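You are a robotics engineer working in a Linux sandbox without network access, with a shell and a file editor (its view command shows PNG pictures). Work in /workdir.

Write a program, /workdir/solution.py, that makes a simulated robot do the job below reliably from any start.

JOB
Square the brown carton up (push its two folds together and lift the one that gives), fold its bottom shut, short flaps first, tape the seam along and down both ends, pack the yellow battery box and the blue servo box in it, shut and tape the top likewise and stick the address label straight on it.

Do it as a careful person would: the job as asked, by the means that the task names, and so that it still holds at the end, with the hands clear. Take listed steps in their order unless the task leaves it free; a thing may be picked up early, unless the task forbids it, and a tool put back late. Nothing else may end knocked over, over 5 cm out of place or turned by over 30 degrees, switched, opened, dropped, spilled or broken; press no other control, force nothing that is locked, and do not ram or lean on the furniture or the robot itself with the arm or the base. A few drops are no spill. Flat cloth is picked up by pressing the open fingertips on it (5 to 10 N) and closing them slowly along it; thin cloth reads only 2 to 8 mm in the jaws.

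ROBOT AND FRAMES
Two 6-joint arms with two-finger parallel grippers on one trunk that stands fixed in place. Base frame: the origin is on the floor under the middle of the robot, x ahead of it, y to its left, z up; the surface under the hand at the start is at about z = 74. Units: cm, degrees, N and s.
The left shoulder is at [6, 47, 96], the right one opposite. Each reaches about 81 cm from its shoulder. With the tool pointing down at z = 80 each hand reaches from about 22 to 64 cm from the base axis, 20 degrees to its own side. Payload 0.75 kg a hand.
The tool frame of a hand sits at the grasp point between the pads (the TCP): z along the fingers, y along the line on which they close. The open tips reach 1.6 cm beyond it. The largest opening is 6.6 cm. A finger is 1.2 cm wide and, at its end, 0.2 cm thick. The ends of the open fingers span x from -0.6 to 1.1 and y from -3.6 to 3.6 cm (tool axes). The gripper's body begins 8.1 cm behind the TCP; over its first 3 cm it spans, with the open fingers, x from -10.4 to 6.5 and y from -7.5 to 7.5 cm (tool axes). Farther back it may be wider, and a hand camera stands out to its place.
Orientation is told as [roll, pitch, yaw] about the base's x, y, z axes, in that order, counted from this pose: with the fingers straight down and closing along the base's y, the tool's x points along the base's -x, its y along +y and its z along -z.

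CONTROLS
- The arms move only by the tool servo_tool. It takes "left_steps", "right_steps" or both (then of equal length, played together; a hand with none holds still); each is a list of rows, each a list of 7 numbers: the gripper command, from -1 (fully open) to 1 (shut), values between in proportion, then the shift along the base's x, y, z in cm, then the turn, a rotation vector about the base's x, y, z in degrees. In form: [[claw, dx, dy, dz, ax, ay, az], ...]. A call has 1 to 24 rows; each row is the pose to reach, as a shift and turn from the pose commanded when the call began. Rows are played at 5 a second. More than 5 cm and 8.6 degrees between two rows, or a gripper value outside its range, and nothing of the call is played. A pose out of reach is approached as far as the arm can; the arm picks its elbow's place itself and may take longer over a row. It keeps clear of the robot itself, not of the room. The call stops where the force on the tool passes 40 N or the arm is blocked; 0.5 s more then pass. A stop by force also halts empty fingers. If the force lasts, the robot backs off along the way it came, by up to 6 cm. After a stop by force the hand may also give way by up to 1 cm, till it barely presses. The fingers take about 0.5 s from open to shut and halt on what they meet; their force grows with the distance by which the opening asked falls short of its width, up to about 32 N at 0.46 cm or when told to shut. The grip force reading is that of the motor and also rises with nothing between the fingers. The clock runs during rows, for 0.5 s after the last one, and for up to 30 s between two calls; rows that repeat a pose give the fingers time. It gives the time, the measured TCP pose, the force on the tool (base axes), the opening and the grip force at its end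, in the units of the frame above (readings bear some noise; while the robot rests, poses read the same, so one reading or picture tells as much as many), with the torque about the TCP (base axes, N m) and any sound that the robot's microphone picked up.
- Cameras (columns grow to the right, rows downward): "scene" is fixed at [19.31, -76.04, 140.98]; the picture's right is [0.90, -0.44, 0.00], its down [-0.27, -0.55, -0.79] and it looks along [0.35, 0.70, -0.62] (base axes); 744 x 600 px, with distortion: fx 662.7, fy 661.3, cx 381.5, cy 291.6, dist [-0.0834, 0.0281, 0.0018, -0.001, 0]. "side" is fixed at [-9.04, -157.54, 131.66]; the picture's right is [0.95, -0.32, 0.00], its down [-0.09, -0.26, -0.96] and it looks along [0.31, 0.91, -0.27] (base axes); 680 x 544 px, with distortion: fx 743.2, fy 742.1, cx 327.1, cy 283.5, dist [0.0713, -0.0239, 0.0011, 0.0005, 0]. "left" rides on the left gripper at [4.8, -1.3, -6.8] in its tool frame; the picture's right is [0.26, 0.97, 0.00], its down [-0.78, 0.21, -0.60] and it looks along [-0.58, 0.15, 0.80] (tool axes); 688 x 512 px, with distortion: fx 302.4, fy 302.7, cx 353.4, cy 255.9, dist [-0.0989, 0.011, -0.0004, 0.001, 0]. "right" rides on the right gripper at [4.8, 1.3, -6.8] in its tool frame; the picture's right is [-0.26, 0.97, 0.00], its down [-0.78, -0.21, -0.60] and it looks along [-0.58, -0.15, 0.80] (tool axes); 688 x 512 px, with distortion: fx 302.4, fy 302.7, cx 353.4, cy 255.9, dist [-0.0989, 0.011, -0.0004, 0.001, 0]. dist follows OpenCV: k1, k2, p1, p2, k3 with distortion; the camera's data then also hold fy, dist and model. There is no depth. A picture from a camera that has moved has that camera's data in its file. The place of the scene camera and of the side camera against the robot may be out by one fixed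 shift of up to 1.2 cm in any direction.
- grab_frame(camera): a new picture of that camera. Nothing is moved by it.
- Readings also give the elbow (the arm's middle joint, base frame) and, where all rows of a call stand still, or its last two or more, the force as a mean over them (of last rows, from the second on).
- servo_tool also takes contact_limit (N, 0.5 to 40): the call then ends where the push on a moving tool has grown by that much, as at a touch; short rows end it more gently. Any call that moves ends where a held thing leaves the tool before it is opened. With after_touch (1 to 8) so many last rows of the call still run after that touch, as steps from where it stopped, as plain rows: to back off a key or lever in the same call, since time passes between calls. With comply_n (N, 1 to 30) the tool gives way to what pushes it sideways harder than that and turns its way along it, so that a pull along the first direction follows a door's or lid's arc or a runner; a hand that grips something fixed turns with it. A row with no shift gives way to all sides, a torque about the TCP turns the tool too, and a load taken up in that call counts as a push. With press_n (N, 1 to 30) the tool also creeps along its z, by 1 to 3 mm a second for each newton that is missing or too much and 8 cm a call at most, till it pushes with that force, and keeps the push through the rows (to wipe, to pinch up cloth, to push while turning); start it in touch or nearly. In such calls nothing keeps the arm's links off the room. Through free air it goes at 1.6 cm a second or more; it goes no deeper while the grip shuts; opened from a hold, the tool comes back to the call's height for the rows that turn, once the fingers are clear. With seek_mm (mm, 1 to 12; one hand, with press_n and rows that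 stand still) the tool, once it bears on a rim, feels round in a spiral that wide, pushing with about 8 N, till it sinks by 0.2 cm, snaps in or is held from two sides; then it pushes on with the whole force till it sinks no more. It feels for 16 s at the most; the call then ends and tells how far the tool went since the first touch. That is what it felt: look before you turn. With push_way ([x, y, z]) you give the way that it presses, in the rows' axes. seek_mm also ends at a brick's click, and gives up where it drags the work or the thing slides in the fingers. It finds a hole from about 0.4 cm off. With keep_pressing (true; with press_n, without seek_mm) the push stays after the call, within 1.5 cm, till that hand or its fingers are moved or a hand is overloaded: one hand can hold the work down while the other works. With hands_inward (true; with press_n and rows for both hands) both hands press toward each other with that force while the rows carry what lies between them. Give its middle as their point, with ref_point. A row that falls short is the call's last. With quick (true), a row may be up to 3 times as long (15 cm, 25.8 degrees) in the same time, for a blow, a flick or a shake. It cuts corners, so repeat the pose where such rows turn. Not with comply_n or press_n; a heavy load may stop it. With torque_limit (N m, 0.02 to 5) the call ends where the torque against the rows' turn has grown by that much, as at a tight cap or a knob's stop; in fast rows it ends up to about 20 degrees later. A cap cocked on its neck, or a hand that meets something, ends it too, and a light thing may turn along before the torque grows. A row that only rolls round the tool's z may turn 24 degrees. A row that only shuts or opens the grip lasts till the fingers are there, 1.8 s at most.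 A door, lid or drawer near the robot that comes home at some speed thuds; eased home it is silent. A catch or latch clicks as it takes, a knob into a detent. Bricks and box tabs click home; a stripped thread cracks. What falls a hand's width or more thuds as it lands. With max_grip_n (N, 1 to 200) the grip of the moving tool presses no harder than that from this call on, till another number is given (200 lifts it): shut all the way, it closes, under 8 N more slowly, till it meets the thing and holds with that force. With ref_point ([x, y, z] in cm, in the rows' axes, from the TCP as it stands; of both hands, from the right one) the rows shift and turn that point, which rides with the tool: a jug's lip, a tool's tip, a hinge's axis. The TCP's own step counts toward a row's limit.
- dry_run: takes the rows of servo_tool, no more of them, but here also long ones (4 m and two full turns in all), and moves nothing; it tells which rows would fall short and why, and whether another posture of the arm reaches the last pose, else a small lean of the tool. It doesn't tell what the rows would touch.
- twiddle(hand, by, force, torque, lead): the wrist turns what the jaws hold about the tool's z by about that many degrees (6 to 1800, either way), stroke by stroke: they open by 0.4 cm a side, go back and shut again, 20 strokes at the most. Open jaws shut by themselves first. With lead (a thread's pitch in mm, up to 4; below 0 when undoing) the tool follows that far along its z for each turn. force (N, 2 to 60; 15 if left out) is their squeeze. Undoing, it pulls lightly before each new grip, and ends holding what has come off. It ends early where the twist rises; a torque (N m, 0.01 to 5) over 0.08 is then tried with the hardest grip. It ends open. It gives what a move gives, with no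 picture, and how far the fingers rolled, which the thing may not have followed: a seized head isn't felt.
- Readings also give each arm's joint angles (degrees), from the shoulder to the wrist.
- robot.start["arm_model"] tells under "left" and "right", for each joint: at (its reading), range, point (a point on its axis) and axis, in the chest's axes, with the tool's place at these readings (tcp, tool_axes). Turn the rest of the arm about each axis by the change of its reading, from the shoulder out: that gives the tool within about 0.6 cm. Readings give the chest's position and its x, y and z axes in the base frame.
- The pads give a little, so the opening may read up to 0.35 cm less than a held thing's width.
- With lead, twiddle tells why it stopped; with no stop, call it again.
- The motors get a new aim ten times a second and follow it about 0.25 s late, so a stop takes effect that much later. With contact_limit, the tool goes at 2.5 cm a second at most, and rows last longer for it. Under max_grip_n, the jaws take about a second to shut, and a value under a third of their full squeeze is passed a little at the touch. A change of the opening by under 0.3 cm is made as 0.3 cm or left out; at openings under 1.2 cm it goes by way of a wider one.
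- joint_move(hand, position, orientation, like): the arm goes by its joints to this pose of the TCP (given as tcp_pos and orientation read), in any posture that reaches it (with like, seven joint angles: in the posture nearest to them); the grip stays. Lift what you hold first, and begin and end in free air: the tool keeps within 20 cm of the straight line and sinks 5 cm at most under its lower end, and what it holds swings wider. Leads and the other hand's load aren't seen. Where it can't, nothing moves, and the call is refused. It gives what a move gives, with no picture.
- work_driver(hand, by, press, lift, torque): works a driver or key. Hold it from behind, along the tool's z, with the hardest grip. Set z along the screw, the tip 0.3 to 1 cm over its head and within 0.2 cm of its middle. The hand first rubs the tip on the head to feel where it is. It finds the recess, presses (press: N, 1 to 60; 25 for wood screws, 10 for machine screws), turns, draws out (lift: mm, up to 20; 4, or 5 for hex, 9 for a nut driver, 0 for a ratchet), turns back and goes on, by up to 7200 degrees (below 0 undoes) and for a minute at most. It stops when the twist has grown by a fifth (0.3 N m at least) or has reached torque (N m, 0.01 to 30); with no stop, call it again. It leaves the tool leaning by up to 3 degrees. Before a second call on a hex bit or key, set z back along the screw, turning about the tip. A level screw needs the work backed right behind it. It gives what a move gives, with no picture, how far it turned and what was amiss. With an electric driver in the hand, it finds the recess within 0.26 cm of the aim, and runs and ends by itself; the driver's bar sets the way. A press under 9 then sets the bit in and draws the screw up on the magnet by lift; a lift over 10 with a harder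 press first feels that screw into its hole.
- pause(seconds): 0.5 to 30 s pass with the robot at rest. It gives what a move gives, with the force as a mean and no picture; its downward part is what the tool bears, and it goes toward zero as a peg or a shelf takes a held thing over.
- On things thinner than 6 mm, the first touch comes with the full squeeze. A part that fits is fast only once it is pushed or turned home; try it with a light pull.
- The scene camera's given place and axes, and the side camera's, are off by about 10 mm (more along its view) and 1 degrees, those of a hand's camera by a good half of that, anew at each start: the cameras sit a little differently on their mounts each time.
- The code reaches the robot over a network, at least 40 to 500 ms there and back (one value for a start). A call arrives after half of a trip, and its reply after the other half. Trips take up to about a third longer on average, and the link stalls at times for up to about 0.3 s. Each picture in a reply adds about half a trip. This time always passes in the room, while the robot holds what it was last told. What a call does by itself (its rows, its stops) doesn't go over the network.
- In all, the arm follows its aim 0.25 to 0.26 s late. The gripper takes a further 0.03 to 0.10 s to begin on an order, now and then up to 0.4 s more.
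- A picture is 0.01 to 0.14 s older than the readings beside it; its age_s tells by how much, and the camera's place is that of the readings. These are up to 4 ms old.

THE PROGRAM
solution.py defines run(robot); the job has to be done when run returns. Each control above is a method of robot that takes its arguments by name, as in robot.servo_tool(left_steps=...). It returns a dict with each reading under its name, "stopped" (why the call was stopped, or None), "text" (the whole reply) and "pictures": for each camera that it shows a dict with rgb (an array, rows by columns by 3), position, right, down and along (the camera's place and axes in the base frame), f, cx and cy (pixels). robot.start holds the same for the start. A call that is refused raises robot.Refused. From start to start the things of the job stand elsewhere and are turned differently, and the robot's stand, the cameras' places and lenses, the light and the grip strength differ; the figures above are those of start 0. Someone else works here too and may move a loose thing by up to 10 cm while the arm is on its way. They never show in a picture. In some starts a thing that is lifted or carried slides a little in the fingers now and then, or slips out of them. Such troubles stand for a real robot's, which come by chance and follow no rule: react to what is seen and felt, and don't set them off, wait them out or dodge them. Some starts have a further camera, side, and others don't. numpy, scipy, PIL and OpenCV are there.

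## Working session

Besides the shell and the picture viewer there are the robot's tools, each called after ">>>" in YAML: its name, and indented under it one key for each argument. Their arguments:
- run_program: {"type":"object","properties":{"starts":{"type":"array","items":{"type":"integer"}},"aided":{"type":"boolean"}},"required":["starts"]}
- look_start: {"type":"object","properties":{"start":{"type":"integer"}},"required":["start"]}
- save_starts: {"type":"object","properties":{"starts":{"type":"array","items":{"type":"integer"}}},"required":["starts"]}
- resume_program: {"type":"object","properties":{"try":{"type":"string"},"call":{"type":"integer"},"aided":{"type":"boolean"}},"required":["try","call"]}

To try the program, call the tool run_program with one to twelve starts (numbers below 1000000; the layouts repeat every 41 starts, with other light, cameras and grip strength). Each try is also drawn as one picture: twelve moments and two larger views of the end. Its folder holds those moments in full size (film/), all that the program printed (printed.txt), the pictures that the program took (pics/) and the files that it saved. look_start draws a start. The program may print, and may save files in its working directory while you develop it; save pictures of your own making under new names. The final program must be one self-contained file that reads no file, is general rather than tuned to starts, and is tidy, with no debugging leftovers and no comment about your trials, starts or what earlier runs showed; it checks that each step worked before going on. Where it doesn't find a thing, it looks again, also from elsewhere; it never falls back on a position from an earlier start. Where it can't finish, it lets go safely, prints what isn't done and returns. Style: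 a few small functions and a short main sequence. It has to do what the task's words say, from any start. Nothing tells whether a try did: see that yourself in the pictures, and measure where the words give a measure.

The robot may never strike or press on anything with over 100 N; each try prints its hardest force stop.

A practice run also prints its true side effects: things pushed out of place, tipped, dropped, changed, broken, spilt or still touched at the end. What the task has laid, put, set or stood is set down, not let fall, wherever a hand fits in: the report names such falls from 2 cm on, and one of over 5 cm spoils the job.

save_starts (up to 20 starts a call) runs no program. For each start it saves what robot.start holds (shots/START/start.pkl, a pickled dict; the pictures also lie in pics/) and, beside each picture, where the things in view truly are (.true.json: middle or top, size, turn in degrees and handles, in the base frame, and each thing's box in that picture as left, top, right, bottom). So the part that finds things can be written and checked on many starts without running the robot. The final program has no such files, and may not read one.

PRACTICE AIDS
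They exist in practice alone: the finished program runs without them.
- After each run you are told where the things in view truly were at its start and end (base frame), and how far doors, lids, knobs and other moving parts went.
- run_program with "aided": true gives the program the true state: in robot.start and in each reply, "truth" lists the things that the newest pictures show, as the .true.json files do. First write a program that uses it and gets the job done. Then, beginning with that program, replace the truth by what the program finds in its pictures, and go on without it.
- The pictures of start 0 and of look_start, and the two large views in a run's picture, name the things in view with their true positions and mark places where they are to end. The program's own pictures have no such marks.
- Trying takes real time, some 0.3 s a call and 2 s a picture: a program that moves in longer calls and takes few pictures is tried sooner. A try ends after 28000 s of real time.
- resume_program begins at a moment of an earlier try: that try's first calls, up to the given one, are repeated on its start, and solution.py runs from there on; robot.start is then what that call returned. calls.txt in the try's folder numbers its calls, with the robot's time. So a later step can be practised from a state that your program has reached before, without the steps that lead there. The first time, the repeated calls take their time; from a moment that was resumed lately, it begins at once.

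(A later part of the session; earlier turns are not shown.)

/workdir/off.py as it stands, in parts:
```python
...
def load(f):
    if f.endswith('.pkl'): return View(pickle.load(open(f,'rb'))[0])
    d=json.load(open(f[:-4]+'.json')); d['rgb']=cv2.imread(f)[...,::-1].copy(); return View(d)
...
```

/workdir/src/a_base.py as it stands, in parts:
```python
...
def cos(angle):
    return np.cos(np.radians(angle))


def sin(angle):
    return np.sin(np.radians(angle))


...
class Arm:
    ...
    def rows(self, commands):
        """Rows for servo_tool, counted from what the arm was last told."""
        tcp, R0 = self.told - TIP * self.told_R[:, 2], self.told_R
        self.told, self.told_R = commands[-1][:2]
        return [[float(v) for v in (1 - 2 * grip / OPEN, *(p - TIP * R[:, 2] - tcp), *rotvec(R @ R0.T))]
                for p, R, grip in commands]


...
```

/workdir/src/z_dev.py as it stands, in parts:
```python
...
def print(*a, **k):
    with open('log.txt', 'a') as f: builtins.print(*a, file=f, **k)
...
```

```bash
cd /workdir && python3 final.py && cp final/solution.py solution.py && cp solution.py final/solution_v1.py && grep -n -i "truth\|#DEV\|open(\|imwrite\|pickle\|trial\|earlier\|start [0-9]" solution.py | head; grep -n "print(" solution.py; sed -n 1,40p solution.py; tail -75 solution.py
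```

```text
undefined []
unused globals []
unused methods []
unused attributes []
unused in plan_packing {'_foot'}
NO GLOBAL top x
NO GLOBAL top half
NO GLOBAL top z
NO GLOBAL top y
1999 lines
1173:def prise_open(bot, carton):
1249:            prise_open(bot, carton)
1602:            print(trouble)
1617:        print(trouble)
1951:        print('The label is not straight.')
1986:            print(trouble)
1997:            print('Not done:', ', '.join(name for name, _ in STEPS[k:]))
"""Sets up a flat carton, tapes its bottom, packs two boxes, tapes its top and sticks the label on.

Lengths are in cm, angles in degrees. A hand's pose is the point between its fingertips and its tool axes.
"""
import contextlib
import functools
import itertools

import cv2
import numpy as np
from scipy import ndimage
from scipy.optimize import least_squares
from scipy.spatial.transform import Rotation

X, Y, UP = np.eye(3)
DOWN = np.diag([-1.0, 1.0, -1.0])       # tool axes with the fingers straight down
FLIP = np.diag([-1.0, -1.0, 1.0])       # half a roll of the hand
OPEN, SHUT = 6.6, 0.0                   # openings of the fingers
TABLE = 74.0
TIP = 1.6                               # from the TCP to the fingertips
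FRICTION = np.array([0.17, 0.38, 0.45, 0.15, 0.3, 0.15])    # by how much each joint trails its command, unloaded
SAG = np.array([0, 1.6, -0.2, 0, 0, 0])                     # and by how much it hangs below it
JOINT_MIN = np.array([-175, -104, 16, -175, -105, -175])
JOINT_MAX = np.array([175, 70, 178, 175, 126, 175])
FINGER = np.array([[-0.6, 0, 0], [1.1, 0, 0], [-0.6, 0.3, 0], [1.1, 0.3, 0],       # from its inner face
                   [3.2, 0, -7], [-3.2, 0, -7], [3.2, 1.9, -7], [-3.2, 1.9, -7]])
PALM = np.array([[x, y, z] for x, half, z in ((1.5, 7.5, -9.7), (-1.5, 7.5, -9.7), (6.5, 2.5, -8.2), (-10.4, 2.1, -11),
                                              (-7, 2.1, -9.7), (0, 3, -21)) for y in (-half, 0, half)])


class Trouble(Exception):
    """A step did not work."""


# ---------------------------------------------------------------- geometry

def unit(v):
    v = np.asarray(v, float)
    return v / np.linalg.norm(v)

def see_stuck_label(bot, carton):
    """The label's place on the carton; None if no white paper is there."""
    spot, top = label_spot(bot, carton), carton.rim
    make_way(bot, bot.R)
    views = look(bot, bot.R, carton.at(0, -1, top), 24, 0.2 * carton.v - UP)
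    paper, card = (np.median(warmth(views, np.array([[carton.at(u, v, top) for u in range(-4, 5)] for v in rows])))
                   for rows in ((-3, -2, -1), (5.5, 6.5)))
    pose, score = fit(views, lambda x: placed(block((11.4, 7.6, top))[:1], x), spot.pose, (1.5, 1, 6), 2000, 0.6)
    if paper > card - 0.2:
        return None
    return Carton(np.r_[pose, 90, carton.flaps], top) if score > 0.9 else spot


def stick_label(bot):
    carton = see_standing(bot)
    label = see_stuck_label(bot, carton)
    if label is None:
        take_label(bot)
        carton = see_standing(bot)
        lay_label(bot, label_spot(bot, carton))
        label = see_stuck_label(bot, carton)
    if label is not None:
        smooth_label(bot, label)
        label = see_stuck_label(bot, carton)
    if label is None:
        raise Trouble('the label is not on the carton')
    if abs(label.pose[2] - carton.pose[2]) > 8:
        print('The label is not straight.')


# ---------------------------------------------------------------- the job

def return_gun(bot):
    """Slides the gun back to where it lay, or as little to the right of that as the carton leaves room."""
    for shift in np.arange(0, 3.1, 0.5):
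        goal = bot.places['home'] - shift * Y
        if clearance(bot, placed(ROLL, goal[None])[0, :, 0] * [1, 1, 0] + (TABLE + 3) * UP, 'gun') > 2.5:
            break
    slide_gun(bot, goal)


def clear_hands(bot):
    stand_aside(bot, *bot.arms)


STEPS = [('finding the things', take_stock), ('moving the tape gun aside', park_gun),
         ('moving the boxes aside', park_boxes), ('squaring the carton up', square_up),
         ('standing it up', stand_up), ('folding the short bottom flaps', shut_short_flaps),
         ('shutting and taping the bottom', shut_and_tape), ('turning the carton over', turn_over),
         ('packing the yellow box', pack_yellow), ('packing the blue box', pack_blue),
         ('folding the short top flaps', shut_short_flaps), ('shutting and taping the top', shut_and_tape),
         ('sticking the label on', stick_label), ('putting the tape gun back', return_gun),
         ('taking the hands away', clear_hands)]


def attempt(bot, step, tries=4):
    """Does a step, and does it again where it has not worked. Tells whether it has worked."""
    for _ in range(tries):
        try:
            step(bot)
            return True
        except Exception as trouble:        # refused calls and failed fits count, too
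            print(trouble)
            for arm in bot.arms:
                    withdraw(bot, arm)
    return False


def run(robot):
    bot = Bot(robot)
    for k, (_, step) in enumerate(STEPS):
        if not attempt(bot, step):
            print('Not done:', ', '.join(name for name, _ in STEPS[k:]))
            return
```

>>> run_program:
  starts: [1007,1008,1009,1010,1011,1012,1013,1014]

```text
start 1007: the program ran to its end; ended at 2023 s after 882 calls; force stops 0; side effects: none; picture: runs/131_start1007/film.png
truly, at the start (base frame, cm): brown carton middle [47.1, -20.6, 74.2], turned -91.0 degrees; yellow battery box middle [45.7, -2.1, 75.7], turned -120.0 degrees; brown carton inside top [43.1, -20.5, 81.3], turned -91.0 degrees; blue servo box middle [34.8, -3.0, 75.4], turned 21.0 degrees; address label middle [54.8, 1.8, 81.5], turned -89.0 degrees; brown carton left bottom flap middle [39.4, -17.4, 74.8], turned to 0.0 degrees (shut 90.0, open 0.0); brown carton front bottom flap middle [38.9, -20.4, 74.2], turned to 0.0 degrees (shut 90.0, open 0.0); brown carton back bottom flap middle [38.6, -34.4, 75.1], turned to 0.0 degrees (shut 90.0, open 0.0); brown carton left wall middle [47.1, -17.6, 74.8], turned to 2.0 degrees (shut 90.0, open 0.0); brown carton right bottom flap middle [38.9, -37.4, 74.4], turned to -0.0 degrees (shut 90.0, open 0.0); brown carton back wall middle [46.7, -34.6, 75.1], turned to 178.0 degrees (shut 90.0, open 0.0); brown carton right wall middle [46.6, -37.6, 74.4], turned to 2.0 degrees (shut 90.0, open 0.0); brown carton left top flap middle [54.9, -17.8, 74.8], turned to 0.0 degrees (shut 90.0, open 0.0); brown carton front top flap middle [55.2, -20.8, 74.2], turned to 0.0 degrees (shut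 90.0, open 0.0); brown carton back top flap middle [54.9, -34.8, 75.1], turned to 0.0 degrees (shut 90.0, open 0.0); label feeder middle [57.4, 1.9, 77.7], turned -89.0 degrees
truly, at the end (base frame, cm): brown carton middle [35.5, -18.4, 78.7], turned 162.0 degrees; yellow battery box middle [37.4, -10.9, 76.1], turned -107.0 degrees; brown carton inside top [37.7, -11.5, 74.8], turned 162.0 degrees; blue servo box middle [37.7, -9.5, 79.2], turned 72.0 degrees; address label middle [36.3, -14.3, 83.5], turned -108.0 degrees; red tape gun middle [46.4, -52.9, 76.9], turned -2.0 degrees
truly, parts that move: brown carton left bottom flap turns from 90 (shut) to 0 (open) degrees: 0 at the start, 0 to 172 on the way, 93.1 at the end; brown carton front bottom flap turns from 90 (shut) to 0 (open) degrees: 0 at the start, -1.7 to 90.8 on the way, 90 at the end; brown carton back bottom flap turns from 90 (shut) to 0 (open) degrees: 0 at the start, -48.3 to 90.6 on the way, 90 at the end; brown carton left wall turns from 90 (shut) to 0 (open) degrees: 2 at the start, 2 to 135 on the way, 87.3 at the end; brown carton right bottom flap turns from 90 (shut) to 0 (open) degrees: -0 at the start, -0.3 to 172 on the way, 94.6 at the end; brown carton back wall turns from 90 (shut) to 0 (open) degrees: 178 at the start, 45 to 178 on the way, 92.7 at the end; brown carton right wall turns from 90 (shut) to 0 (open) degrees: 2 at the start, 2 to 135 on the way, 87.3 at the end; brown carton left top flap turns from 90 (shut) to 0 (open) degrees: 0 at the start, -0.7 to 167.9 on the way, 95 at the end

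start 1008: the program ran to its end; ended at 2703 s after 1013 calls; force stops 0; side effects: none; picture: runs/131_start1008/film.png
truly, at the start (base frame, cm): brown carton middle [49.4, -4.1, 74.2], turned -136.0 degrees; yellow battery box middle [41.9, 17.4, 75.7], turned 54.0 degrees; brown carton inside top [46.7, -1.2, 81.3], turned -136.0 degrees; blue servo box middle [31.3, 19.2, 75.4], turned 118.0 degrees; address label middle [57.3, 15.2, 81.5], turned -91.0 degrees; brown carton back bottom flap middle [33.8, -8.0, 75.1], turned to 0.0 degrees (shut 90.0, open 0.0); brown carton right bottom flap middle [31.9, -10.4, 74.4], turned to -0.0 degrees (shut 90.0, open 0.0); brown carton back wall middle [39.4, -13.8, 75.1], turned to 178.0 degrees (shut 90.0, open 0.0); brown carton right wall middle [37.3, -15.9, 74.4], turned to 2.0 degrees (shut 90.0, open 0.0); brown carton back top flap middle [45.1, -19.7, 75.1], turned to 0.0 degrees (shut 90.0, open 0.0); brown carton right top flap middle [42.7, -21.5, 74.4], turned to -0.0 degrees (shut 90.0, open 0.0); brown carton front bottom flap middle [43.8, 1.8, 74.2], turned to 0.0 degrees (shut 90.0, open 0.0); brown carton left bottom flap middle [46.2, 3.6, 74.8], turned to 0.0 degrees (shut 90.0, open 0.0); brown carton left wall middle [51.6, -2.0, 74.8], turned to 2.0 degrees (shut 90.0, open 0.0); brown carton front top flap middle [55.1, -9.9, 74.2], turned to 0.0 degrees (shut 90.0, open 0.0); label feeder middle [59.9, 15.2, 77.7], turned -91.0 degrees
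truly, at the end (base frame, cm): brown carton middle [34.0, -19.0, 78.7], turned 158.0 degrees; yellow battery box middle [36.5, -11.4, 76.1], turned -112.0 degrees; brown carton inside top [36.7, -12.3, 74.8], turned 158.0 degrees; blue servo box middle [37.4, -10.4, 79.2], turned 67.0 degrees; address label middle [35.4, -14.9, 83.5], turned -113.0 degrees; red tape gun middle [48.5, -35.8, 76.9], turned -11.0 degrees
truly, parts that move: brown carton back bottom flap turns from 90 (shut) to 0 (open) degrees: 0 at the start, -49.7 to 90.6 on the way, 90 at the end; brown carton right bottom flap turns from 90 (shut) to 0 (open) degrees: -0 at the start, -0.8 to 169.3 on the way, 92.7 at the end; brown carton back wall turns from 90 (shut) to 0 (open) degrees: 178 at the start, 45 to 178 on the way, 92.7 at the end; brown carton right wall turns from 90 (shut) to 0 (open) degrees: 2 at the start, 2 to 135 on the way, 87.3 at the end; brown carton back top flap turns from 90 (shut) to 0 (open) degrees: 0 at the start, -0.9 to 90.5 on the way, 90.4 at the end; brown carton right top flap turns from 90 (shut) to 0 (open) degrees: -0 at the start, -0 to 165.2 on the way, 94.5 at the end; brown carton front bottom flap turns from 90 (shut) to 0 (open) degrees: 0 at the start, -1.3 to 90.9 on the way, 90 at the end; brown carton left bottom flap turns from 90 (shut) to 0 (open) degrees: 0 at the start, 0 to 171 on the way, 94.8 at the end
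a move was cut short (stopped in row 10 (right hand): the held thing left the tool; the commanded pose is now the measured one)
the yellow box is not in the fingers
the yellow box does not lie ready

start 1009: the program ran to its end; ended at 2124 s after 864 calls; force stops 0; side effects: none; picture: runs/131_start1009/film.png
truly, at the start (base frame, cm): brown carton middle [34.5, -12.7, 74.2], turned -53.0 degrees; yellow battery box middle [41.4, 5.7, 75.7], turned -66.0 degrees; brown carton inside top [31.4, -15.0, 81.3], turned -53.0 degrees; blue servo box middle [29.6, 5.8, 75.4], turned 49.0 degrees; address label middle [51.3, 7.2, 81.5], turned -81.0 degrees; brown carton back bottom flap middle [36.5, -28.7, 75.1], turned to 0.0 degrees (shut 90.0, open 0.0); brown carton back wall middle [43.0, -23.8, 75.1], turned to 178.0 degrees (shut 90.0, open 0.0); brown carton right bottom flap middle [38.6, -30.9, 74.4], turned to -0.0 degrees (shut 90.0, open 0.0); brown carton front bottom flap middle [28.0, -17.6, 74.2], turned to 0.0 degrees (shut 90.0, open 0.0); brown carton right wall middle [44.8, -26.2, 74.4], turned to 2.0 degrees (shut 90.0, open 0.0); brown carton left bottom flap middle [26.5, -14.9, 74.8], turned to 0.0 degrees (shut 90.0, open 0.0); brown carton left wall middle [32.7, -10.3, 74.8], turned to 2.0 degrees (shut 90.0, open 0.0); brown carton back top flap middle [49.4, -18.9, 75.1], turned to 0.0 degrees (shut 90.0, open 0.0); brown carton right top flap middle [51.0, -21.6, 74.4], turned to -0.0 degrees (shut 90.0, open 0.0); brown carton front top flap middle [41.0, -7.8, 74.2], turned to 0.0 degrees (shut 90.0, open 0.0); brown carton left top flap middle [38.9, -5.6, 74.8], turned to 0.0 degrees (shut 90.0, open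 0.0)
truly, at the end (base frame, cm): brown carton middle [34.8, -19.2, 78.7], turned 164.0 degrees; yellow battery box middle [36.5, -11.6, 76.1], turned -106.0 degrees; brown carton inside top [36.8, -12.3, 74.8], turned 164.0 degrees; blue servo box middle [36.9, -10.4, 79.2], turned 74.0 degrees; address label middle [36.1, -14.1, 83.5], turned -106.0 degrees; red tape gun middle [44.4, -47.8, 76.9], turned 8.0 degrees
truly, parts that move: brown carton back bottom flap turns from 90 (shut) to 0 (open) degrees: 0 at the start, -50.7 to 90.4 on the way, 90 at the end; brown carton back wall turns from 90 (shut) to 0 (open) degrees: 178 at the start, 45 to 178 on the way, 92.7 at the end; brown carton right bottom flap turns from 90 (shut) to 0 (open) degrees: -0 at the start, -2 to 168.2 on the way, 90 at the end; brown carton front bottom flap turns from 90 (shut) to 0 (open) degrees: 0 at the start, -1 to 90.7 on the way, 90 at the end; brown carton right wall turns from 90 (shut) to 0 (open) degrees: 2 at the start, 2 to 135 on the way, 87.3 at the end; brown carton left bottom flap turns from 90 (shut) to 0 (open) degrees: 0 at the start, 0 to 172 on the way, 93.1 at the end; brown carton left wall turns from 90 (shut) to 0 (open) degrees: 2 at the start, 2 to 135 on the way, 87.3 at the end; brown carton back top flap turns from 90 (shut) to 0 (open) degrees: 0 at the start, -3 to 90.5 on the way, 90.4 at the end

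start 1010: the program ran to its end; ended at 2135 s after 911 calls; force stops 0; side effects: none; picture: runs/131_start1010/film.png
truly, at the start (base frame, cm): yellow battery box middle [38.7, 19.8, 75.7], turned -167.0 degrees; brown carton inside top [44.0, -3.5, 81.3], turned -90.0 degrees; blue servo box middle [39.2, 11.7, 75.4], turned -23.0 degrees; address label middle [63.0, 18.0, 81.5], turned -90.0 degrees; brown carton back bottom flap middle [39.9, -17.5, 75.1], turned to 0.0 degrees (shut 90.0, open 0.0); brown carton right bottom flap middle [40.3, -20.5, 74.4], turned to -0.0 degrees (shut 90.0, open 0.0); brown carton front bottom flap middle [39.9, -3.5, 74.2], turned to 0.0 degrees (shut 90.0, open 0.0); brown carton left bottom flap middle [40.3, -0.5, 74.8], turned to 0.0 degrees (shut 90.0, open 0.0); brown carton back wall middle [48.0, -17.5, 75.1], turned to 178.0 degrees (shut 90.0, open 0.0); brown carton right wall middle [48.0, -20.5, 74.4], turned to 2.0 degrees (shut 90.0, open 0.0); brown carton left wall middle [48.0, -0.5, 74.8], turned to 2.0 degrees (shut 90.0, open 0.0); brown carton back top flap middle [56.1, -17.5, 75.1], turned to 0.0 degrees (shut 90.0, open 0.0); brown carton right top flap middle [55.7, -20.5, 74.4], turned to -0.0 degrees (shut 90.0, open 0.0); brown carton front top flap middle [56.1, -3.5, 74.2], turned to 0.0 degrees (shut 90.0, open 0.0); brown carton left top flap middle [55.7, -0.5, 74.8], turned to 0.0 degrees (shut 90.0, open 0.0); red tape gun middle [52.4, -39.1, 76.9], turned 2.0 degrees
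truly, at the end (base frame, cm): brown carton middle [33.4, -19.2, 78.7], turned 158.0 degrees; yellow battery box middle [35.8, -12.2, 76.1], turned 67.0 degrees; brown carton inside top [36.1, -12.6, 74.8], turned 158.0 degrees; blue servo box middle [36.4, -10.8, 79.2], turned -113.0 degrees; address label middle [34.7, -15.0, 83.5], turned -113.0 degrees; red tape gun middle [52.3, -39.4, 76.9], turned 2.0 degrees
truly, parts that move: brown carton back bottom flap turns from 90 (shut) to 0 (open) degrees: 0 at the start, -51.3 to 90.8 on the way, 90 at the end; brown carton right bottom flap turns from 90 (shut) to 0 (open) degrees: -0 at the start, -2.8 to 169.2 on the way, 94.7 at the end; brown carton front bottom flap turns from 90 (shut) to 0 (open) degrees: 0 at the start, -2.4 to 91.1 on the way, 90 at the end; brown carton left bottom flap turns from 90 (shut) to 0 (open) degrees: 0 at the start, 0 to 171.1 on the way, 90.7 at the end; brown carton back wall turns from 90 (shut) to 0 (open) degrees: 178 at the start, 45 to 178 on the way, 91.7 at the end; brown carton right wall turns from 90 (shut) to 0 (open) degrees: 2 at the start, 2 to 135 on the way, 88.3 at the end; brown carton left wall turns from 90 (shut) to 0 (open) degrees: 2 at the start, 2 to 135 on the way, 88.3 at the end; brown carton back top flap turns from 90 (shut) to 0 (open) degrees: 0 at the start, -0.3 to 90.7 on the way, 90.5 at the end

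start 1011: the program ran to its end; ended at 2093 s after 930 calls; force stops 0; side effects: none; picture: runs/131_start1011/film.png
truly, at the start (base frame, cm): brown carton middle [43.0, -13.5, 74.2], turned -90.0 degrees; yellow battery box middle [44.4, 4.4, 75.7], turned -138.0 degrees; brown carton inside top [39.0, -13.5, 81.3], turned -90.0 degrees; blue servo box middle [31.7, 4.0, 75.4], turned 152.0 degrees; address label middle [58.0, 8.0, 81.5], turned -90.0 degrees; brown carton back wall middle [43.0, -27.5, 75.1], turned to 178.0 degrees (shut 90.0, open 0.0); brown carton back bottom flap middle [34.9, -27.5, 75.1], turned to 0.0 degrees (shut 90.0, open 0.0); brown carton right wall middle [43.0, -30.5, 74.4], turned to 2.0 degrees (shut 90.0, open 0.0); brown carton right bottom flap middle [35.3, -30.5, 74.4], turned to -0.0 degrees (shut 90.0, open 0.0); brown carton front bottom flap middle [34.9, -13.5, 74.2], turned to 0.0 degrees (shut 90.0, open 0.0); brown carton back top flap middle [51.1, -27.5, 75.1], turned to 0.0 degrees (shut 90.0, open 0.0); brown carton left wall middle [43.0, -10.5, 74.8], turned to 2.0 degrees (shut 90.0, open 0.0); brown carton left bottom flap middle [35.3, -10.5, 74.8], turned to 0.0 degrees (shut 90.0, open 0.0); brown carton right top flap middle [50.7, -30.5, 74.4], turned to -0.0 degrees (shut 90.0, open 0.0); brown carton front top flap middle [51.1, -13.5, 74.2], turned to 0.0 degrees (shut 90.0, open 0.0); brown carton left top flap middle [50.7, -10.5, 74.8], turned to 0.0 degrees (shut 90.0, open 0.0)
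truly, at the end (base frame, cm): brown carton middle [34.4, -19.1, 78.7], turned 160.0 degrees; yellow battery box middle [36.6, -11.7, 76.1], turned -111.0 degrees; brown carton inside top [36.8, -12.4, 74.8], turned 160.0 degrees; blue servo box middle [37.0, -10.7, 79.2], turned 70.0 degrees; address label middle [35.6, -14.7, 83.5], turned -110.0 degrees; red tape gun middle [47.5, -49.2, 76.9], turned 1.0 degrees
truly, parts that move: brown carton back wall turns from 90 (shut) to 0 (open) degrees: 178 at the start, 45 to 178 on the way, 91.3 at the end; brown carton back bottom flap turns from 90 (shut) to 0 (open) degrees: 0 at the start, -53.7 to 90.8 on the way, 90 at the end; brown carton right wall turns from 90 (shut) to 0 (open) degrees: 2 at the start, 2 to 135 on the way, 88.7 at the end; brown carton right bottom flap turns from 90 (shut) to 0 (open) degrees: -0 at the start, -1.5 to 170.3 on the way, 93.4 at the end; brown carton front bottom flap turns from 90 (shut) to 0 (open) degrees: 0 at the start, -1.2 to 91.2 on the way, 90 at the end; brown carton back top flap turns from 90 (shut) to 0 (open) degrees: 0 at the start, -3.2 to 90.9 on the way, 90.8 at the end; brown carton left wall turns from 90 (shut) to 0 (open) degrees: 2 at the start, 2 to 135 on the way, 88.7 at the end; brown carton left bottom flap turns from 90 (shut) to 0 (open) degrees: 0 at the start, 0 to 171 on the way, 91.1 at the end
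the upper flap has not come up

start 1012: the program ran to its end; ended at 2025 s after 856 calls; force stops 0; side effects: none; picture: runs/131_start1012/film.png
truly, at the start (base frame, cm): brown carton middle [41.3, -11.7, 74.2], turned -74.0 degrees; yellow battery box middle [43.0, 7.2, 75.7], turned -132.0 degrees; brown carton inside top [37.5, -12.9, 81.3], turned -74.0 degrees; blue servo box middle [31.6, 6.3, 75.4], turned 2.0 degrees; address label middle [59.8, 8.0, 81.5], turned -81.0 degrees; brown carton left bottom flap middle [33.0, -11.0, 74.8], turned to 0.0 degrees (shut 90.0, open 0.0); brown carton front bottom flap middle [33.5, -14.0, 74.2], turned to 0.0 degrees (shut 90.0, open 0.0); brown carton left wall middle [40.5, -8.9, 74.8], turned to 2.0 degrees (shut 90.0, open 0.0); brown carton back bottom flap middle [37.5, -27.5, 75.1], turned to 0.0 degrees (shut 90.0, open 0.0); brown carton back wall middle [45.3, -25.2, 75.1], turned to 178.0 degrees (shut 90.0, open 0.0); brown carton left top flap middle [47.9, -6.7, 74.8], turned to 0.0 degrees (shut 90.0, open 0.0); brown carton right bottom flap middle [38.7, -30.2, 74.4], turned to -0.0 degrees (shut 90.0, open 0.0); brown carton front top flap middle [49.1, -9.5, 74.2], turned to 0.0 degrees (shut 90.0, open 0.0); brown carton right wall middle [46.1, -28.1, 74.4], turned to 2.0 degrees (shut 90.0, open 0.0); brown carton back top flap middle [53.1, -22.9, 75.1], turned to 0.0 degrees (shut 90.0, open 0.0); brown carton right top flap middle [53.5, -25.9, 74.4], turned to -0.0 degrees (shut 90.0, open 0.0)
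truly, at the end (base frame, cm): brown carton middle [34.4, -18.9, 78.7], turned 160.0 degrees; yellow battery box middle [36.4, -11.5, 76.1], turned -110.0 degrees; brown carton inside top [36.8, -12.2, 74.8], turned 160.0 degrees; blue servo box middle [36.9, -10.5, 79.2], turned 70.0 degrees; address label middle [35.3, -14.8, 83.5], turned -111.0 degrees; red tape gun middle [46.2, -45.7, 76.9], turned -5.0 degrees
truly, parts that move: brown carton left bottom flap turns from 90 (shut) to 0 (open) degrees: 0 at the start, 0 to 171.3 on the way, 94 at the end; brown carton front bottom flap turns from 90 (shut) to 0 (open) degrees: 0 at the start, -0.2 to 90.7 on the way, 90 at the end; brown carton left wall turns from 90 (shut) to 0 (open) degrees: 2 at the start, 2 to 135 on the way, 87.2 at the end; brown carton back bottom flap turns from 90 (shut) to 0 (open) degrees: 0 at the start, -51.6 to 90.4 on the way, 90 at the end; brown carton back wall turns from 90 (shut) to 0 (open) degrees: 178 at the start, 45 to 178 on the way, 92.8 at the end; brown carton left top flap turns from 90 (shut) to 0 (open) degrees: 0 at the start, 0 to 168.6 on the way, 92.2 at the end; brown carton right bottom flap turns from 90 (shut) to 0 (open) degrees: -0 at the start, -0.8 to 168.2 on the way, 89.7 at the end; brown carton front top flap turns from 90 (shut) to 0 (open) degrees: 0 at the start, -1.8 to 90.4 on the way, 90.3 at the end

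start 1013: the program ran to its end; ended at 2515 s after 1123 calls; force stops 0; side effects: none; picture: runs/131_start1013/film.png
truly, at the start (base frame, cm): yellow battery box middle [44.3, 7.0, 75.7], turned -48.0 degrees; brown carton inside top [43.5, -10.1, 81.3], turned -117.0 degrees; blue servo box middle [33.1, 4.9, 75.4], turned 8.0 degrees; address label middle [63.4, 7.6, 81.5], turned -88.0 degrees; brown carton back bottom flap middle [33.5, -20.7, 75.1], turned to 0.0 degrees (shut 90.0, open 0.0); brown carton front bottom flap middle [39.8, -8.2, 74.2], turned to 0.0 degrees (shut 90.0, open 0.0); brown carton right bottom flap middle [32.5, -23.6, 74.4], turned to -0.0 degrees (shut 90.0, open 0.0); brown carton left bottom flap middle [41.5, -5.7, 74.8], turned to 0.0 degrees (shut 90.0, open 0.0); brown carton back wall middle [40.8, -24.3, 75.1], turned to 178.0 degrees (shut 90.0, open 0.0); brown carton right wall middle [39.4, -27.1, 74.4], turned to 2.0 degrees (shut 90.0, open 0.0); brown carton left wall middle [48.4, -9.2, 74.8], turned to 2.0 degrees (shut 90.0, open 0.0); brown carton back top flap middle [48.1, -28.0, 75.1], turned to 0.0 degrees (shut 90.0, open 0.0); brown carton right top flap middle [46.4, -30.5, 74.4], turned to -0.0 degrees (shut 90.0, open 0.0); brown carton front top flap middle [54.3, -15.5, 74.2], turned to 0.0 degrees (shut 90.0, open 0.0); brown carton left top flap middle [55.3, -12.6, 74.8], turned to 0.0 degrees (shut 90.0, open 0.0); label feeder middle [66.0, 7.7, 77.7], turned -88.0 degrees
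truly, at the end (base frame, cm): brown carton middle [34.5, -19.1, 78.7], turned 160.0 degrees; yellow battery box middle [36.8, -12.0, 76.1], turned -110.0 degrees; brown carton inside top [36.9, -12.4, 74.8], turned 160.0 degrees; blue servo box middle [37.1, -10.7, 79.2], turned 69.0 degrees; address label middle [35.3, -15.1, 83.5], turned -111.0 degrees; red tape gun middle [47.1, -45.8, 76.9], turned 9.0 degrees
truly, parts that move: brown carton back bottom flap turns from 90 (shut) to 0 (open) degrees: 0 at the start, -51.1 to 90.7 on the way, 90 at the end; brown carton front bottom flap turns from 90 (shut) to 0 (open) degrees: 0 at the start, -1.7 to 90.9 on the way, 90 at the end; brown carton right bottom flap turns from 90 (shut) to 0 (open) degrees: -0 at the start, -1.7 to 169.7 on the way, 98.1 at the end; brown carton left bottom flap turns from 90 (shut) to 0 (open) degrees: 0 at the start, 0 to 170.8 on the way, 93.2 at the end; brown carton back wall turns from 90 (shut) to 0 (open) degrees: 178 at the start, 45 to 178 on the way, 92.8 at the end; brown carton right wall turns from 90 (shut) to 0 (open) degrees: 2 at the start, 2 to 135 on the way, 87.2 at the end; brown carton left wall turns from 90 (shut) to 0 (open) degrees: 2 at the start, 2 to 135 on the way, 87.2 at the end; brown carton back top flap turns from 90 (shut) to 0 (open) degrees: 0 at the start, -0.3 to 90.4 on the way, 90.3 at the end
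a move was cut short (stopped in row 4 (left hand): the held thing left the tool; the commanded pose is now the measured one)
the tape does not run along the seam and down both ends

start 1014: the program ran to its end; ended at 2290 s after 913 calls; force stops 0; side effects: none; picture: runs/131_start1014/film.png
truly, at the start (base frame, cm): brown carton middle [37.3, 3.1, 74.2], turned -75.0 degrees; yellow battery box middle [45.1, 23.2, 75.7], turned 93.0 degrees; brown carton inside top [33.4, 2.1, 81.3], turned -75.0 degrees; blue servo box middle [37.5, 20.2, 75.4], turned -72.0 degrees; address label middle [57.4, 19.8, 81.5], turned -84.0 degrees; brown carton left bottom flap middle [29.0, 4.1, 74.8], turned to 0.0 degrees (shut 90.0, open 0.0); brown carton front bottom flap middle [29.4, 1.1, 74.2], turned to 0.0 degrees (shut 90.0, open 0.0); brown carton back bottom flap middle [32.9, -12.5, 75.1], turned to 0.0 degrees (shut 90.0, open 0.0); brown carton left wall middle [36.5, 6.0, 74.8], turned to 2.0 degrees (shut 90.0, open 0.0); brown carton back wall middle [40.8, -10.4, 75.1], turned to 178.0 degrees (shut 90.0, open 0.0); brown carton right bottom flap middle [34.1, -15.3, 74.4], turned to -0.0 degrees (shut 90.0, open 0.0); brown carton right wall middle [41.6, -13.4, 74.4], turned to 2.0 degrees (shut 90.0, open 0.0); brown carton left top flap middle [44.0, 8.0, 74.8], turned to 0.0 degrees (shut 90.0, open 0.0); brown carton front top flap middle [45.1, 5.2, 74.2], turned to 0.0 degrees (shut 90.0, open 0.0); label feeder middle [60.0, 20.0, 77.7], turned -84.0 degrees; brown carton back top flap middle [48.7, -8.4, 75.1], turned to 0.0 degrees (shut 90.0, open 0.0)
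truly, at the end (base frame, cm): brown carton middle [34.5, -18.4, 78.7], turned 160.0 degrees; yellow battery box middle [36.8, -11.0, 76.1], turned 70.0 degrees; brown carton inside top [37.0, -11.7, 74.8], turned 160.0 degrees; blue servo box middle [37.0, -9.9, 79.2], turned -110.0 degrees; address label middle [35.2, -14.2, 83.5], turned -111.0 degrees; red tape gun middle [47.1, -33.6, 76.9], turned 3.0 degrees
truly, parts that move: brown carton left bottom flap turns from 90 (shut) to 0 (open) degrees: 0 at the start, 0 to 168.8 on the way, 91.3 at the end; brown carton front bottom flap turns from 90 (shut) to 0 (open) degrees: 0 at the start, -0.2 to 90.7 on the way, 90 at the end; brown carton back bottom flap turns from 90 (shut) to 0 (open) degrees: 0 at the start, -49.4 to 90.6 on the way, 90 at the end; brown carton left wall turns from 90 (shut) to 0 (open) degrees: 2 at the start, 2 to 135 on the way, 87.2 at the end; brown carton back wall turns from 90 (shut) to 0 (open) degrees: 178 at the start, 45 to 178 on the way, 92.8 at the end; brown carton right bottom flap turns from 90 (shut) to 0 (open) degrees: -0 at the start, -0.2 to 172 on the way, 96.2 at the end; brown carton right wall turns from 90 (shut) to 0 (open) degrees: 2 at the start, 2 to 135 on the way, 87.2 at the end; brown carton left top flap turns from 90 (shut) to 0 (open) degrees: 0 at the start, 0 to 167.4 on the way, 96.6 at the end
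```

```bash
cd /workdir && ls runs/131_start1013 && ls runs/131_start1013/pics | wc -l && ls runs/131_start1013/pics | head -8 && cat runs/131_start1013/pics/$(ls runs/131_start1013/pics | grep json | sed -n 30p) | head -c 900; echo; sed -n 100,106p runs/131_start1013/calls.txt | cut -c1-200; cat mont.py; df -h /workdir | tail -1
```

```text
calls.txt
film
film.png
pics
printed.txt
solution.py
258
000_left.json
000_left.png
000_right.json
000_right.png
000_scene.json
000_scene.png
000_side.json
000_side.png
{"position": [21.14, -21.84, 106.17], "right": [0.2547, 0.8183, 0.5153], "down": [0.6592, -0.5367, 0.5266], "along": [0.7075, 0.2055, -0.6761], "f": 302.4, "cx": 353.4, "cy": 255.9, "fy": 302.7, "dist": [-0.0989, 0.011, -0.0004, 0.001, 0], "model": "radial", "age_s": 0.113}
100 258.3 s servo_tool
101 259.1 s servo_tool
102 259.8 s servo_tool
103 260.6 s servo_tool
104 261.4 s servo_tool
105 263.4 s servo_tool
106 264.8 s servo_tool
import sys,cv2,numpy as np
def mont(files,out,cols=3,w=600,labels=None):
    ims=[]
    for i,f in enumerate(files):
        im=cv2.imread(f) if isinstance(f,str) else f
        h=int(w*0.8)
        s=min(w/im.shape[1],h/im.shape[0])
        im=cv2.resize(im,None,fx=s,fy=s,interpolation=cv2.INTER_AREA)
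        c=np.zeros((h,w,3),np.uint8); c[:im.shape[0],:im.shape[1]]=im
        lab=labels[i] if labels else (f[-28:] if isinstance(f,str) else str(i))
        cv2.putText(c,lab,(4,14),0,0.45,(0,0,0),3);cv2.putText(c,lab,(4,14),0,0.45,(0,255,255),1)
        ims.append(c)
    while len(ims)%cols: ims.append(ims[0]*0)
    cv2.imwrite(out,np.vstack([np.hstack(ims[i:i+cols]) for i in range(0,len(ims),cols)]))
if __name__=='__main__':
    mont(sys.argv[4:],sys.argv[1],int(sys.argv[2]),int(sys.argv[3]))
/dev/vda        252G   13G   69G  16% /
```

View /workdir/runs/131_start1013/film.png

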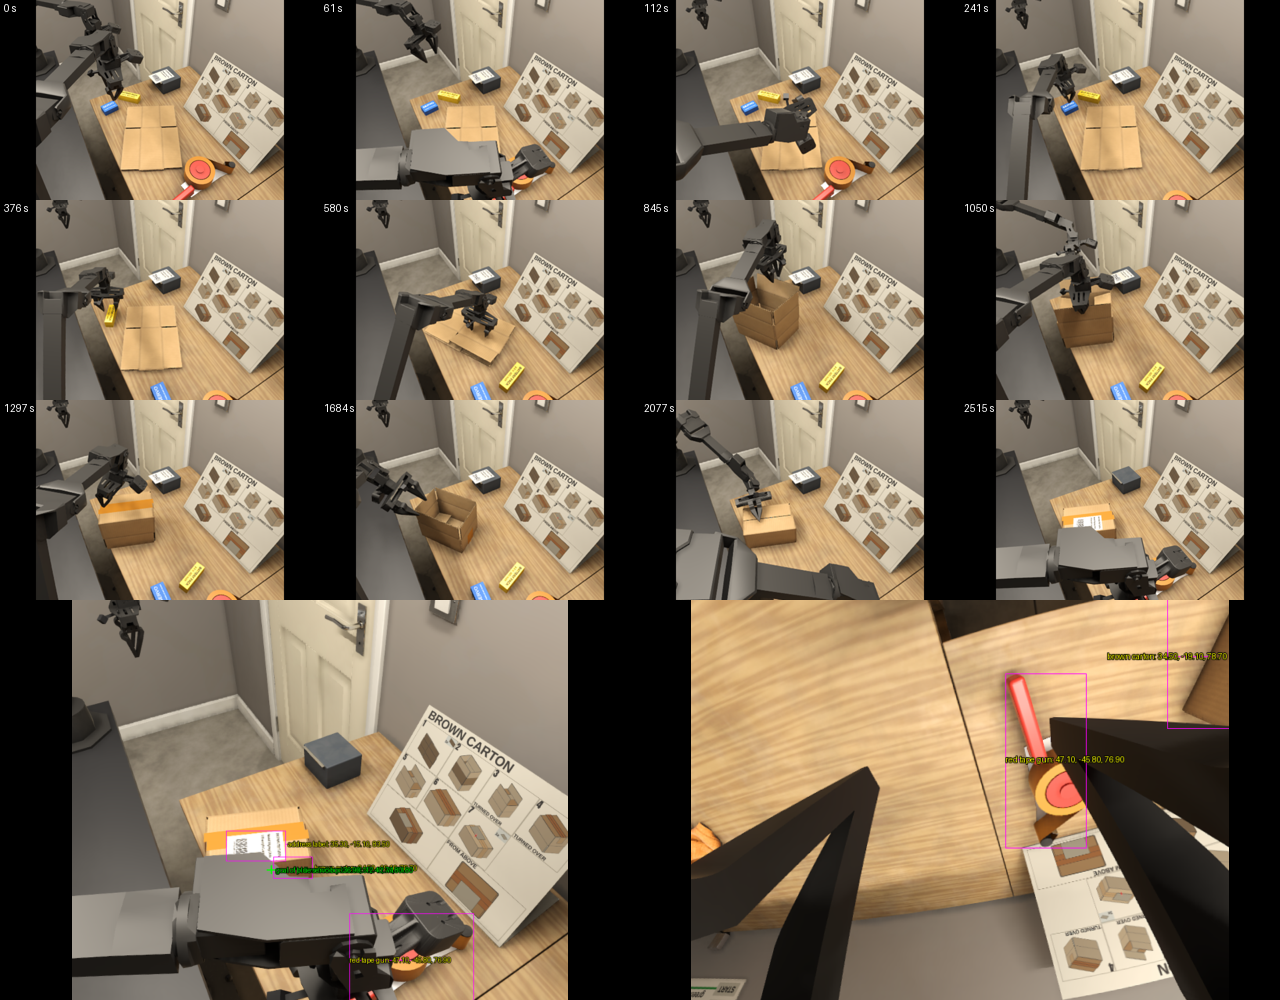

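```bash
cd /workdir && cat > legs.py <<'E'
"""legs.py run [start...]: montage of the close views of both tape ends and of the label"""
import sys, glob, json, numpy as np, cv2
from mont import mont
def unit(v): return np.array(v) / np.linalg.norm(v)
def picks(d):
    out = []
    for f in sorted(glob.glob(d + '/pics/*_right.json'), key=lambda f: int(f.split('/')[-1].split('_')[0])):
        j = json.load(open(f)); a = np.array(j['along']); p = np.array(j['position'])
        best = None
        for psi in np.radians(np.arange(-32, -8, 2)):
            u, v = np.array([np.cos(psi), np.sin(psi), 0]), np.array([-np.sin(psi), np.cos(psi), 0])
            for tag, w, dist, off in (('far', 0.3 * v - 1.2 * u - [0, 0, 1], 21, 10), ('near', 0.3 * v + 0.9 * u - [0, 0, 1], 25, -10), ('label', 0.2 * v - [0, 0, 1], 24, 0)):
                w = unit(w); t = p + dist * w; c = t - off * u
                e = np.degrees(np.arccos(min(1, a @ w))) / 25 + np.linalg.norm(c[:2] - [37.5, -12.5]) / 6 + min(abs(c[2] - 82.5), abs(c[2] - 88)) / 4
                if best is None or e < best[0]: best = (e, tag)
        out.append((best, f[:-5] + '.png'))
    return out
if __name__ == '__main__':
    run = int(sys.argv[1])
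    for s in sys.argv[2:]:
        for (e, tag), f in picks(f'/workdir/runs/{run:03}_start{s}'):
            if e < 1.6: print(s, f.split('/')[-1], tag, round(e, 2))
E
python3 legs.py 131 1013 1007; grep -n "^def look" -A40 src/*.py | cut -c1-170 | head -70
```

```text
1013 067_right.png label 1.19
1013 657_right.png far 1.13
1013 662_right.png near 1.08
1013 765_right.png far 1.13
1013 769_right.png near 1.0
1013 1074_right.png far 1.16
1013 1078_right.png near 0.76
1013 1089_right.png label 0.89
1013 1144_right.png label 0.94
1013 1163_right.png label 0.83
1007 069_right.png label 1.17
1007 514_right.png far 1.04
1007 518_right.png near 1.06
1007 833_right.png far 0.95
1007 838_right.png near 0.8
1007 849_right.png label 0.89
1007 906_right.png label 0.76
1007 925_right.png label 0.7
src/b_sight.py:157:def look(bot, arm, target, distance, *sights):
src/b_sight.py-158-    """Pictures of the target from that distance, looking about along each sight. The hand starts high and empty."""
src/b_sight.py-159-    views, mirror = [], np.array([1, arm.mirror[0], 1])
src/b_sight.py-160-    for sight in sights or [-UP]:
src/b_sight.py-161-        options = []
src/b_sight.py-162-        for lean, roll in itertools.product((0, 0.2, 0.4, 0.7), range(0, 360, 20)):
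src/b_sight.py-163-            way = unit(unit(sight) + lean * heading(bearing(target - arm.shoulder)))
src/b_sight.py-164-            R = turn(way, roll) @ tool(way, Y) @ tool(SIGHT * mirror, Y).T
src/b_sight.py-165-            p = target - distance * way - R @ (CAMERA * mirror)
src/b_sight.py-166-            q, hand = arm.joints(p, R), hand_points(p, R)
src/b_sight.py-167-            free = np.all((hand[:, 0] < 60) & ((hand[:, 0] > 20) | (hand[:, 2] > 93)))
src/b_sight.py-168-            if free and arm.slack(p, R) > 6 and q[4] > 15 and abs(q[3]) < 100:
src/b_sight.py-169-                options.append((np.abs(q - arm.q).sum() + 500 * lean, p, R))
src/b_sight.py-170-        if options:
src/b_sight.py-171-            _, p, R = min(options, key=lambda o: o[0])
src/b_sight.py-172-            bot.travel({arm: (p, R, OPEN)})
src/b_sight.py-173-            bot.pause()
src/b_sight.py-174-            views.append(photo(bot, arm))
src/b_sight.py-175-    if not views:
src/b_sight.py-176-        raise Trouble('there is no place to look from')
src/b_sight.py-177-    keep('look', views)  #DEV
src/b_sight.py-178-    return views
src/b_sight.py-179-
src/b_sight.py-180-
src/b_sight.py-181-def rise(bot, *arms, height=95):
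src/b_sight.py-182-    """The hands go up: straight, or with the fingers turning down where the wrist would lock on that way."""
src/b_sight.py-183-    for arm in arms:
src/b_sight.py-184-        p, R = point(arm.aim, max(arm.aim[2], height)), arm.aim_R
src/b_sight.py-185-        while np.linalg.norm(arm.wrist(p, R)) > 60.2:
src/b_sight.py-186-            p = p - 0.5 * heading(bearing(p - arm.shoulder))
src/b_sight.py-187-        if arm.ease([(stop, R) for stop in np.linspace(arm.aim, p, 12)], arm.q) > 5 or R[2, 2] < -0.9:
src/b_sight.py-188-            bot.check(bot.move(arm, p, free=True))
src/b_sight.py-189-        else:
src/b_sight.py-190-            bot.travel({arm: (p, spin(45 * np.cross(R[:, 2], -UP)) @ R, arm.grip)})
src/b_sight.py-191-
src/b_sight.py-192-
src/b_sight.py-193-def stand_aside(bot, *arms):
src/b_sight.py-194-    """The hands rise and go to the sides."""
src/b_sight.py-195-    rise(bot, *arms)
src/b_sight.py-196-    bot.travel({arm: (np.array(ASIDE[arm.side], float), DOWN, OPEN) for arm in arms})
src/b_sight.py-197-
```

```bash
cd /workdir && cat > chk.py <<'E'
"""chk.py run out start...: one row per try: far/near views of each taping and the last label view, cropped"""
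import sys, cv2, numpy as np
from legs import picks
run, out = int(sys.argv[1]), sys.argv[2]; rows = []
for s in sys.argv[3:]:
    P = [(tag, f) for (e, tag), f in picks(f'/workdir/runs/{run:03}_start{s}') if e < 1.6 and int(f.split('/')[-1].split('_')[0]) > 300]
    P = [p for p in P if p[0] != 'label'] + [p for p in P if p[0] == 'label'][-1:]
    ims = []
    for tag, f in P:
        im = cv2.imread(f)[60:420, 160:540]; im = cv2.resize(im, (266, 252), interpolation=cv2.INTER_AREA)
        t = f'{s} {tag} {f.split("/")[-1].split("_")[0]}'
        cv2.putText(im, t, (4, 14), 0, 0.45, (0, 0, 0), 3); cv2.putText(im, t, (4, 14), 0, 0.45, (0, 255, 255), 1); ims.append(im)
    for i in range(0, len(ims), 5):
        r = ims[i:i + 5]; rows.append(np.hstack(r + [r[0] * 0] * (5 - len(r))))
cv2.imwrite(out, np.vstack(rows))
E
python3 chk.py 131 v/a.png 1013 1007 1008 && python3 chk.py 131 v/b.png 1009 1010 1011 1012 1014
```

```text
(no output)
```

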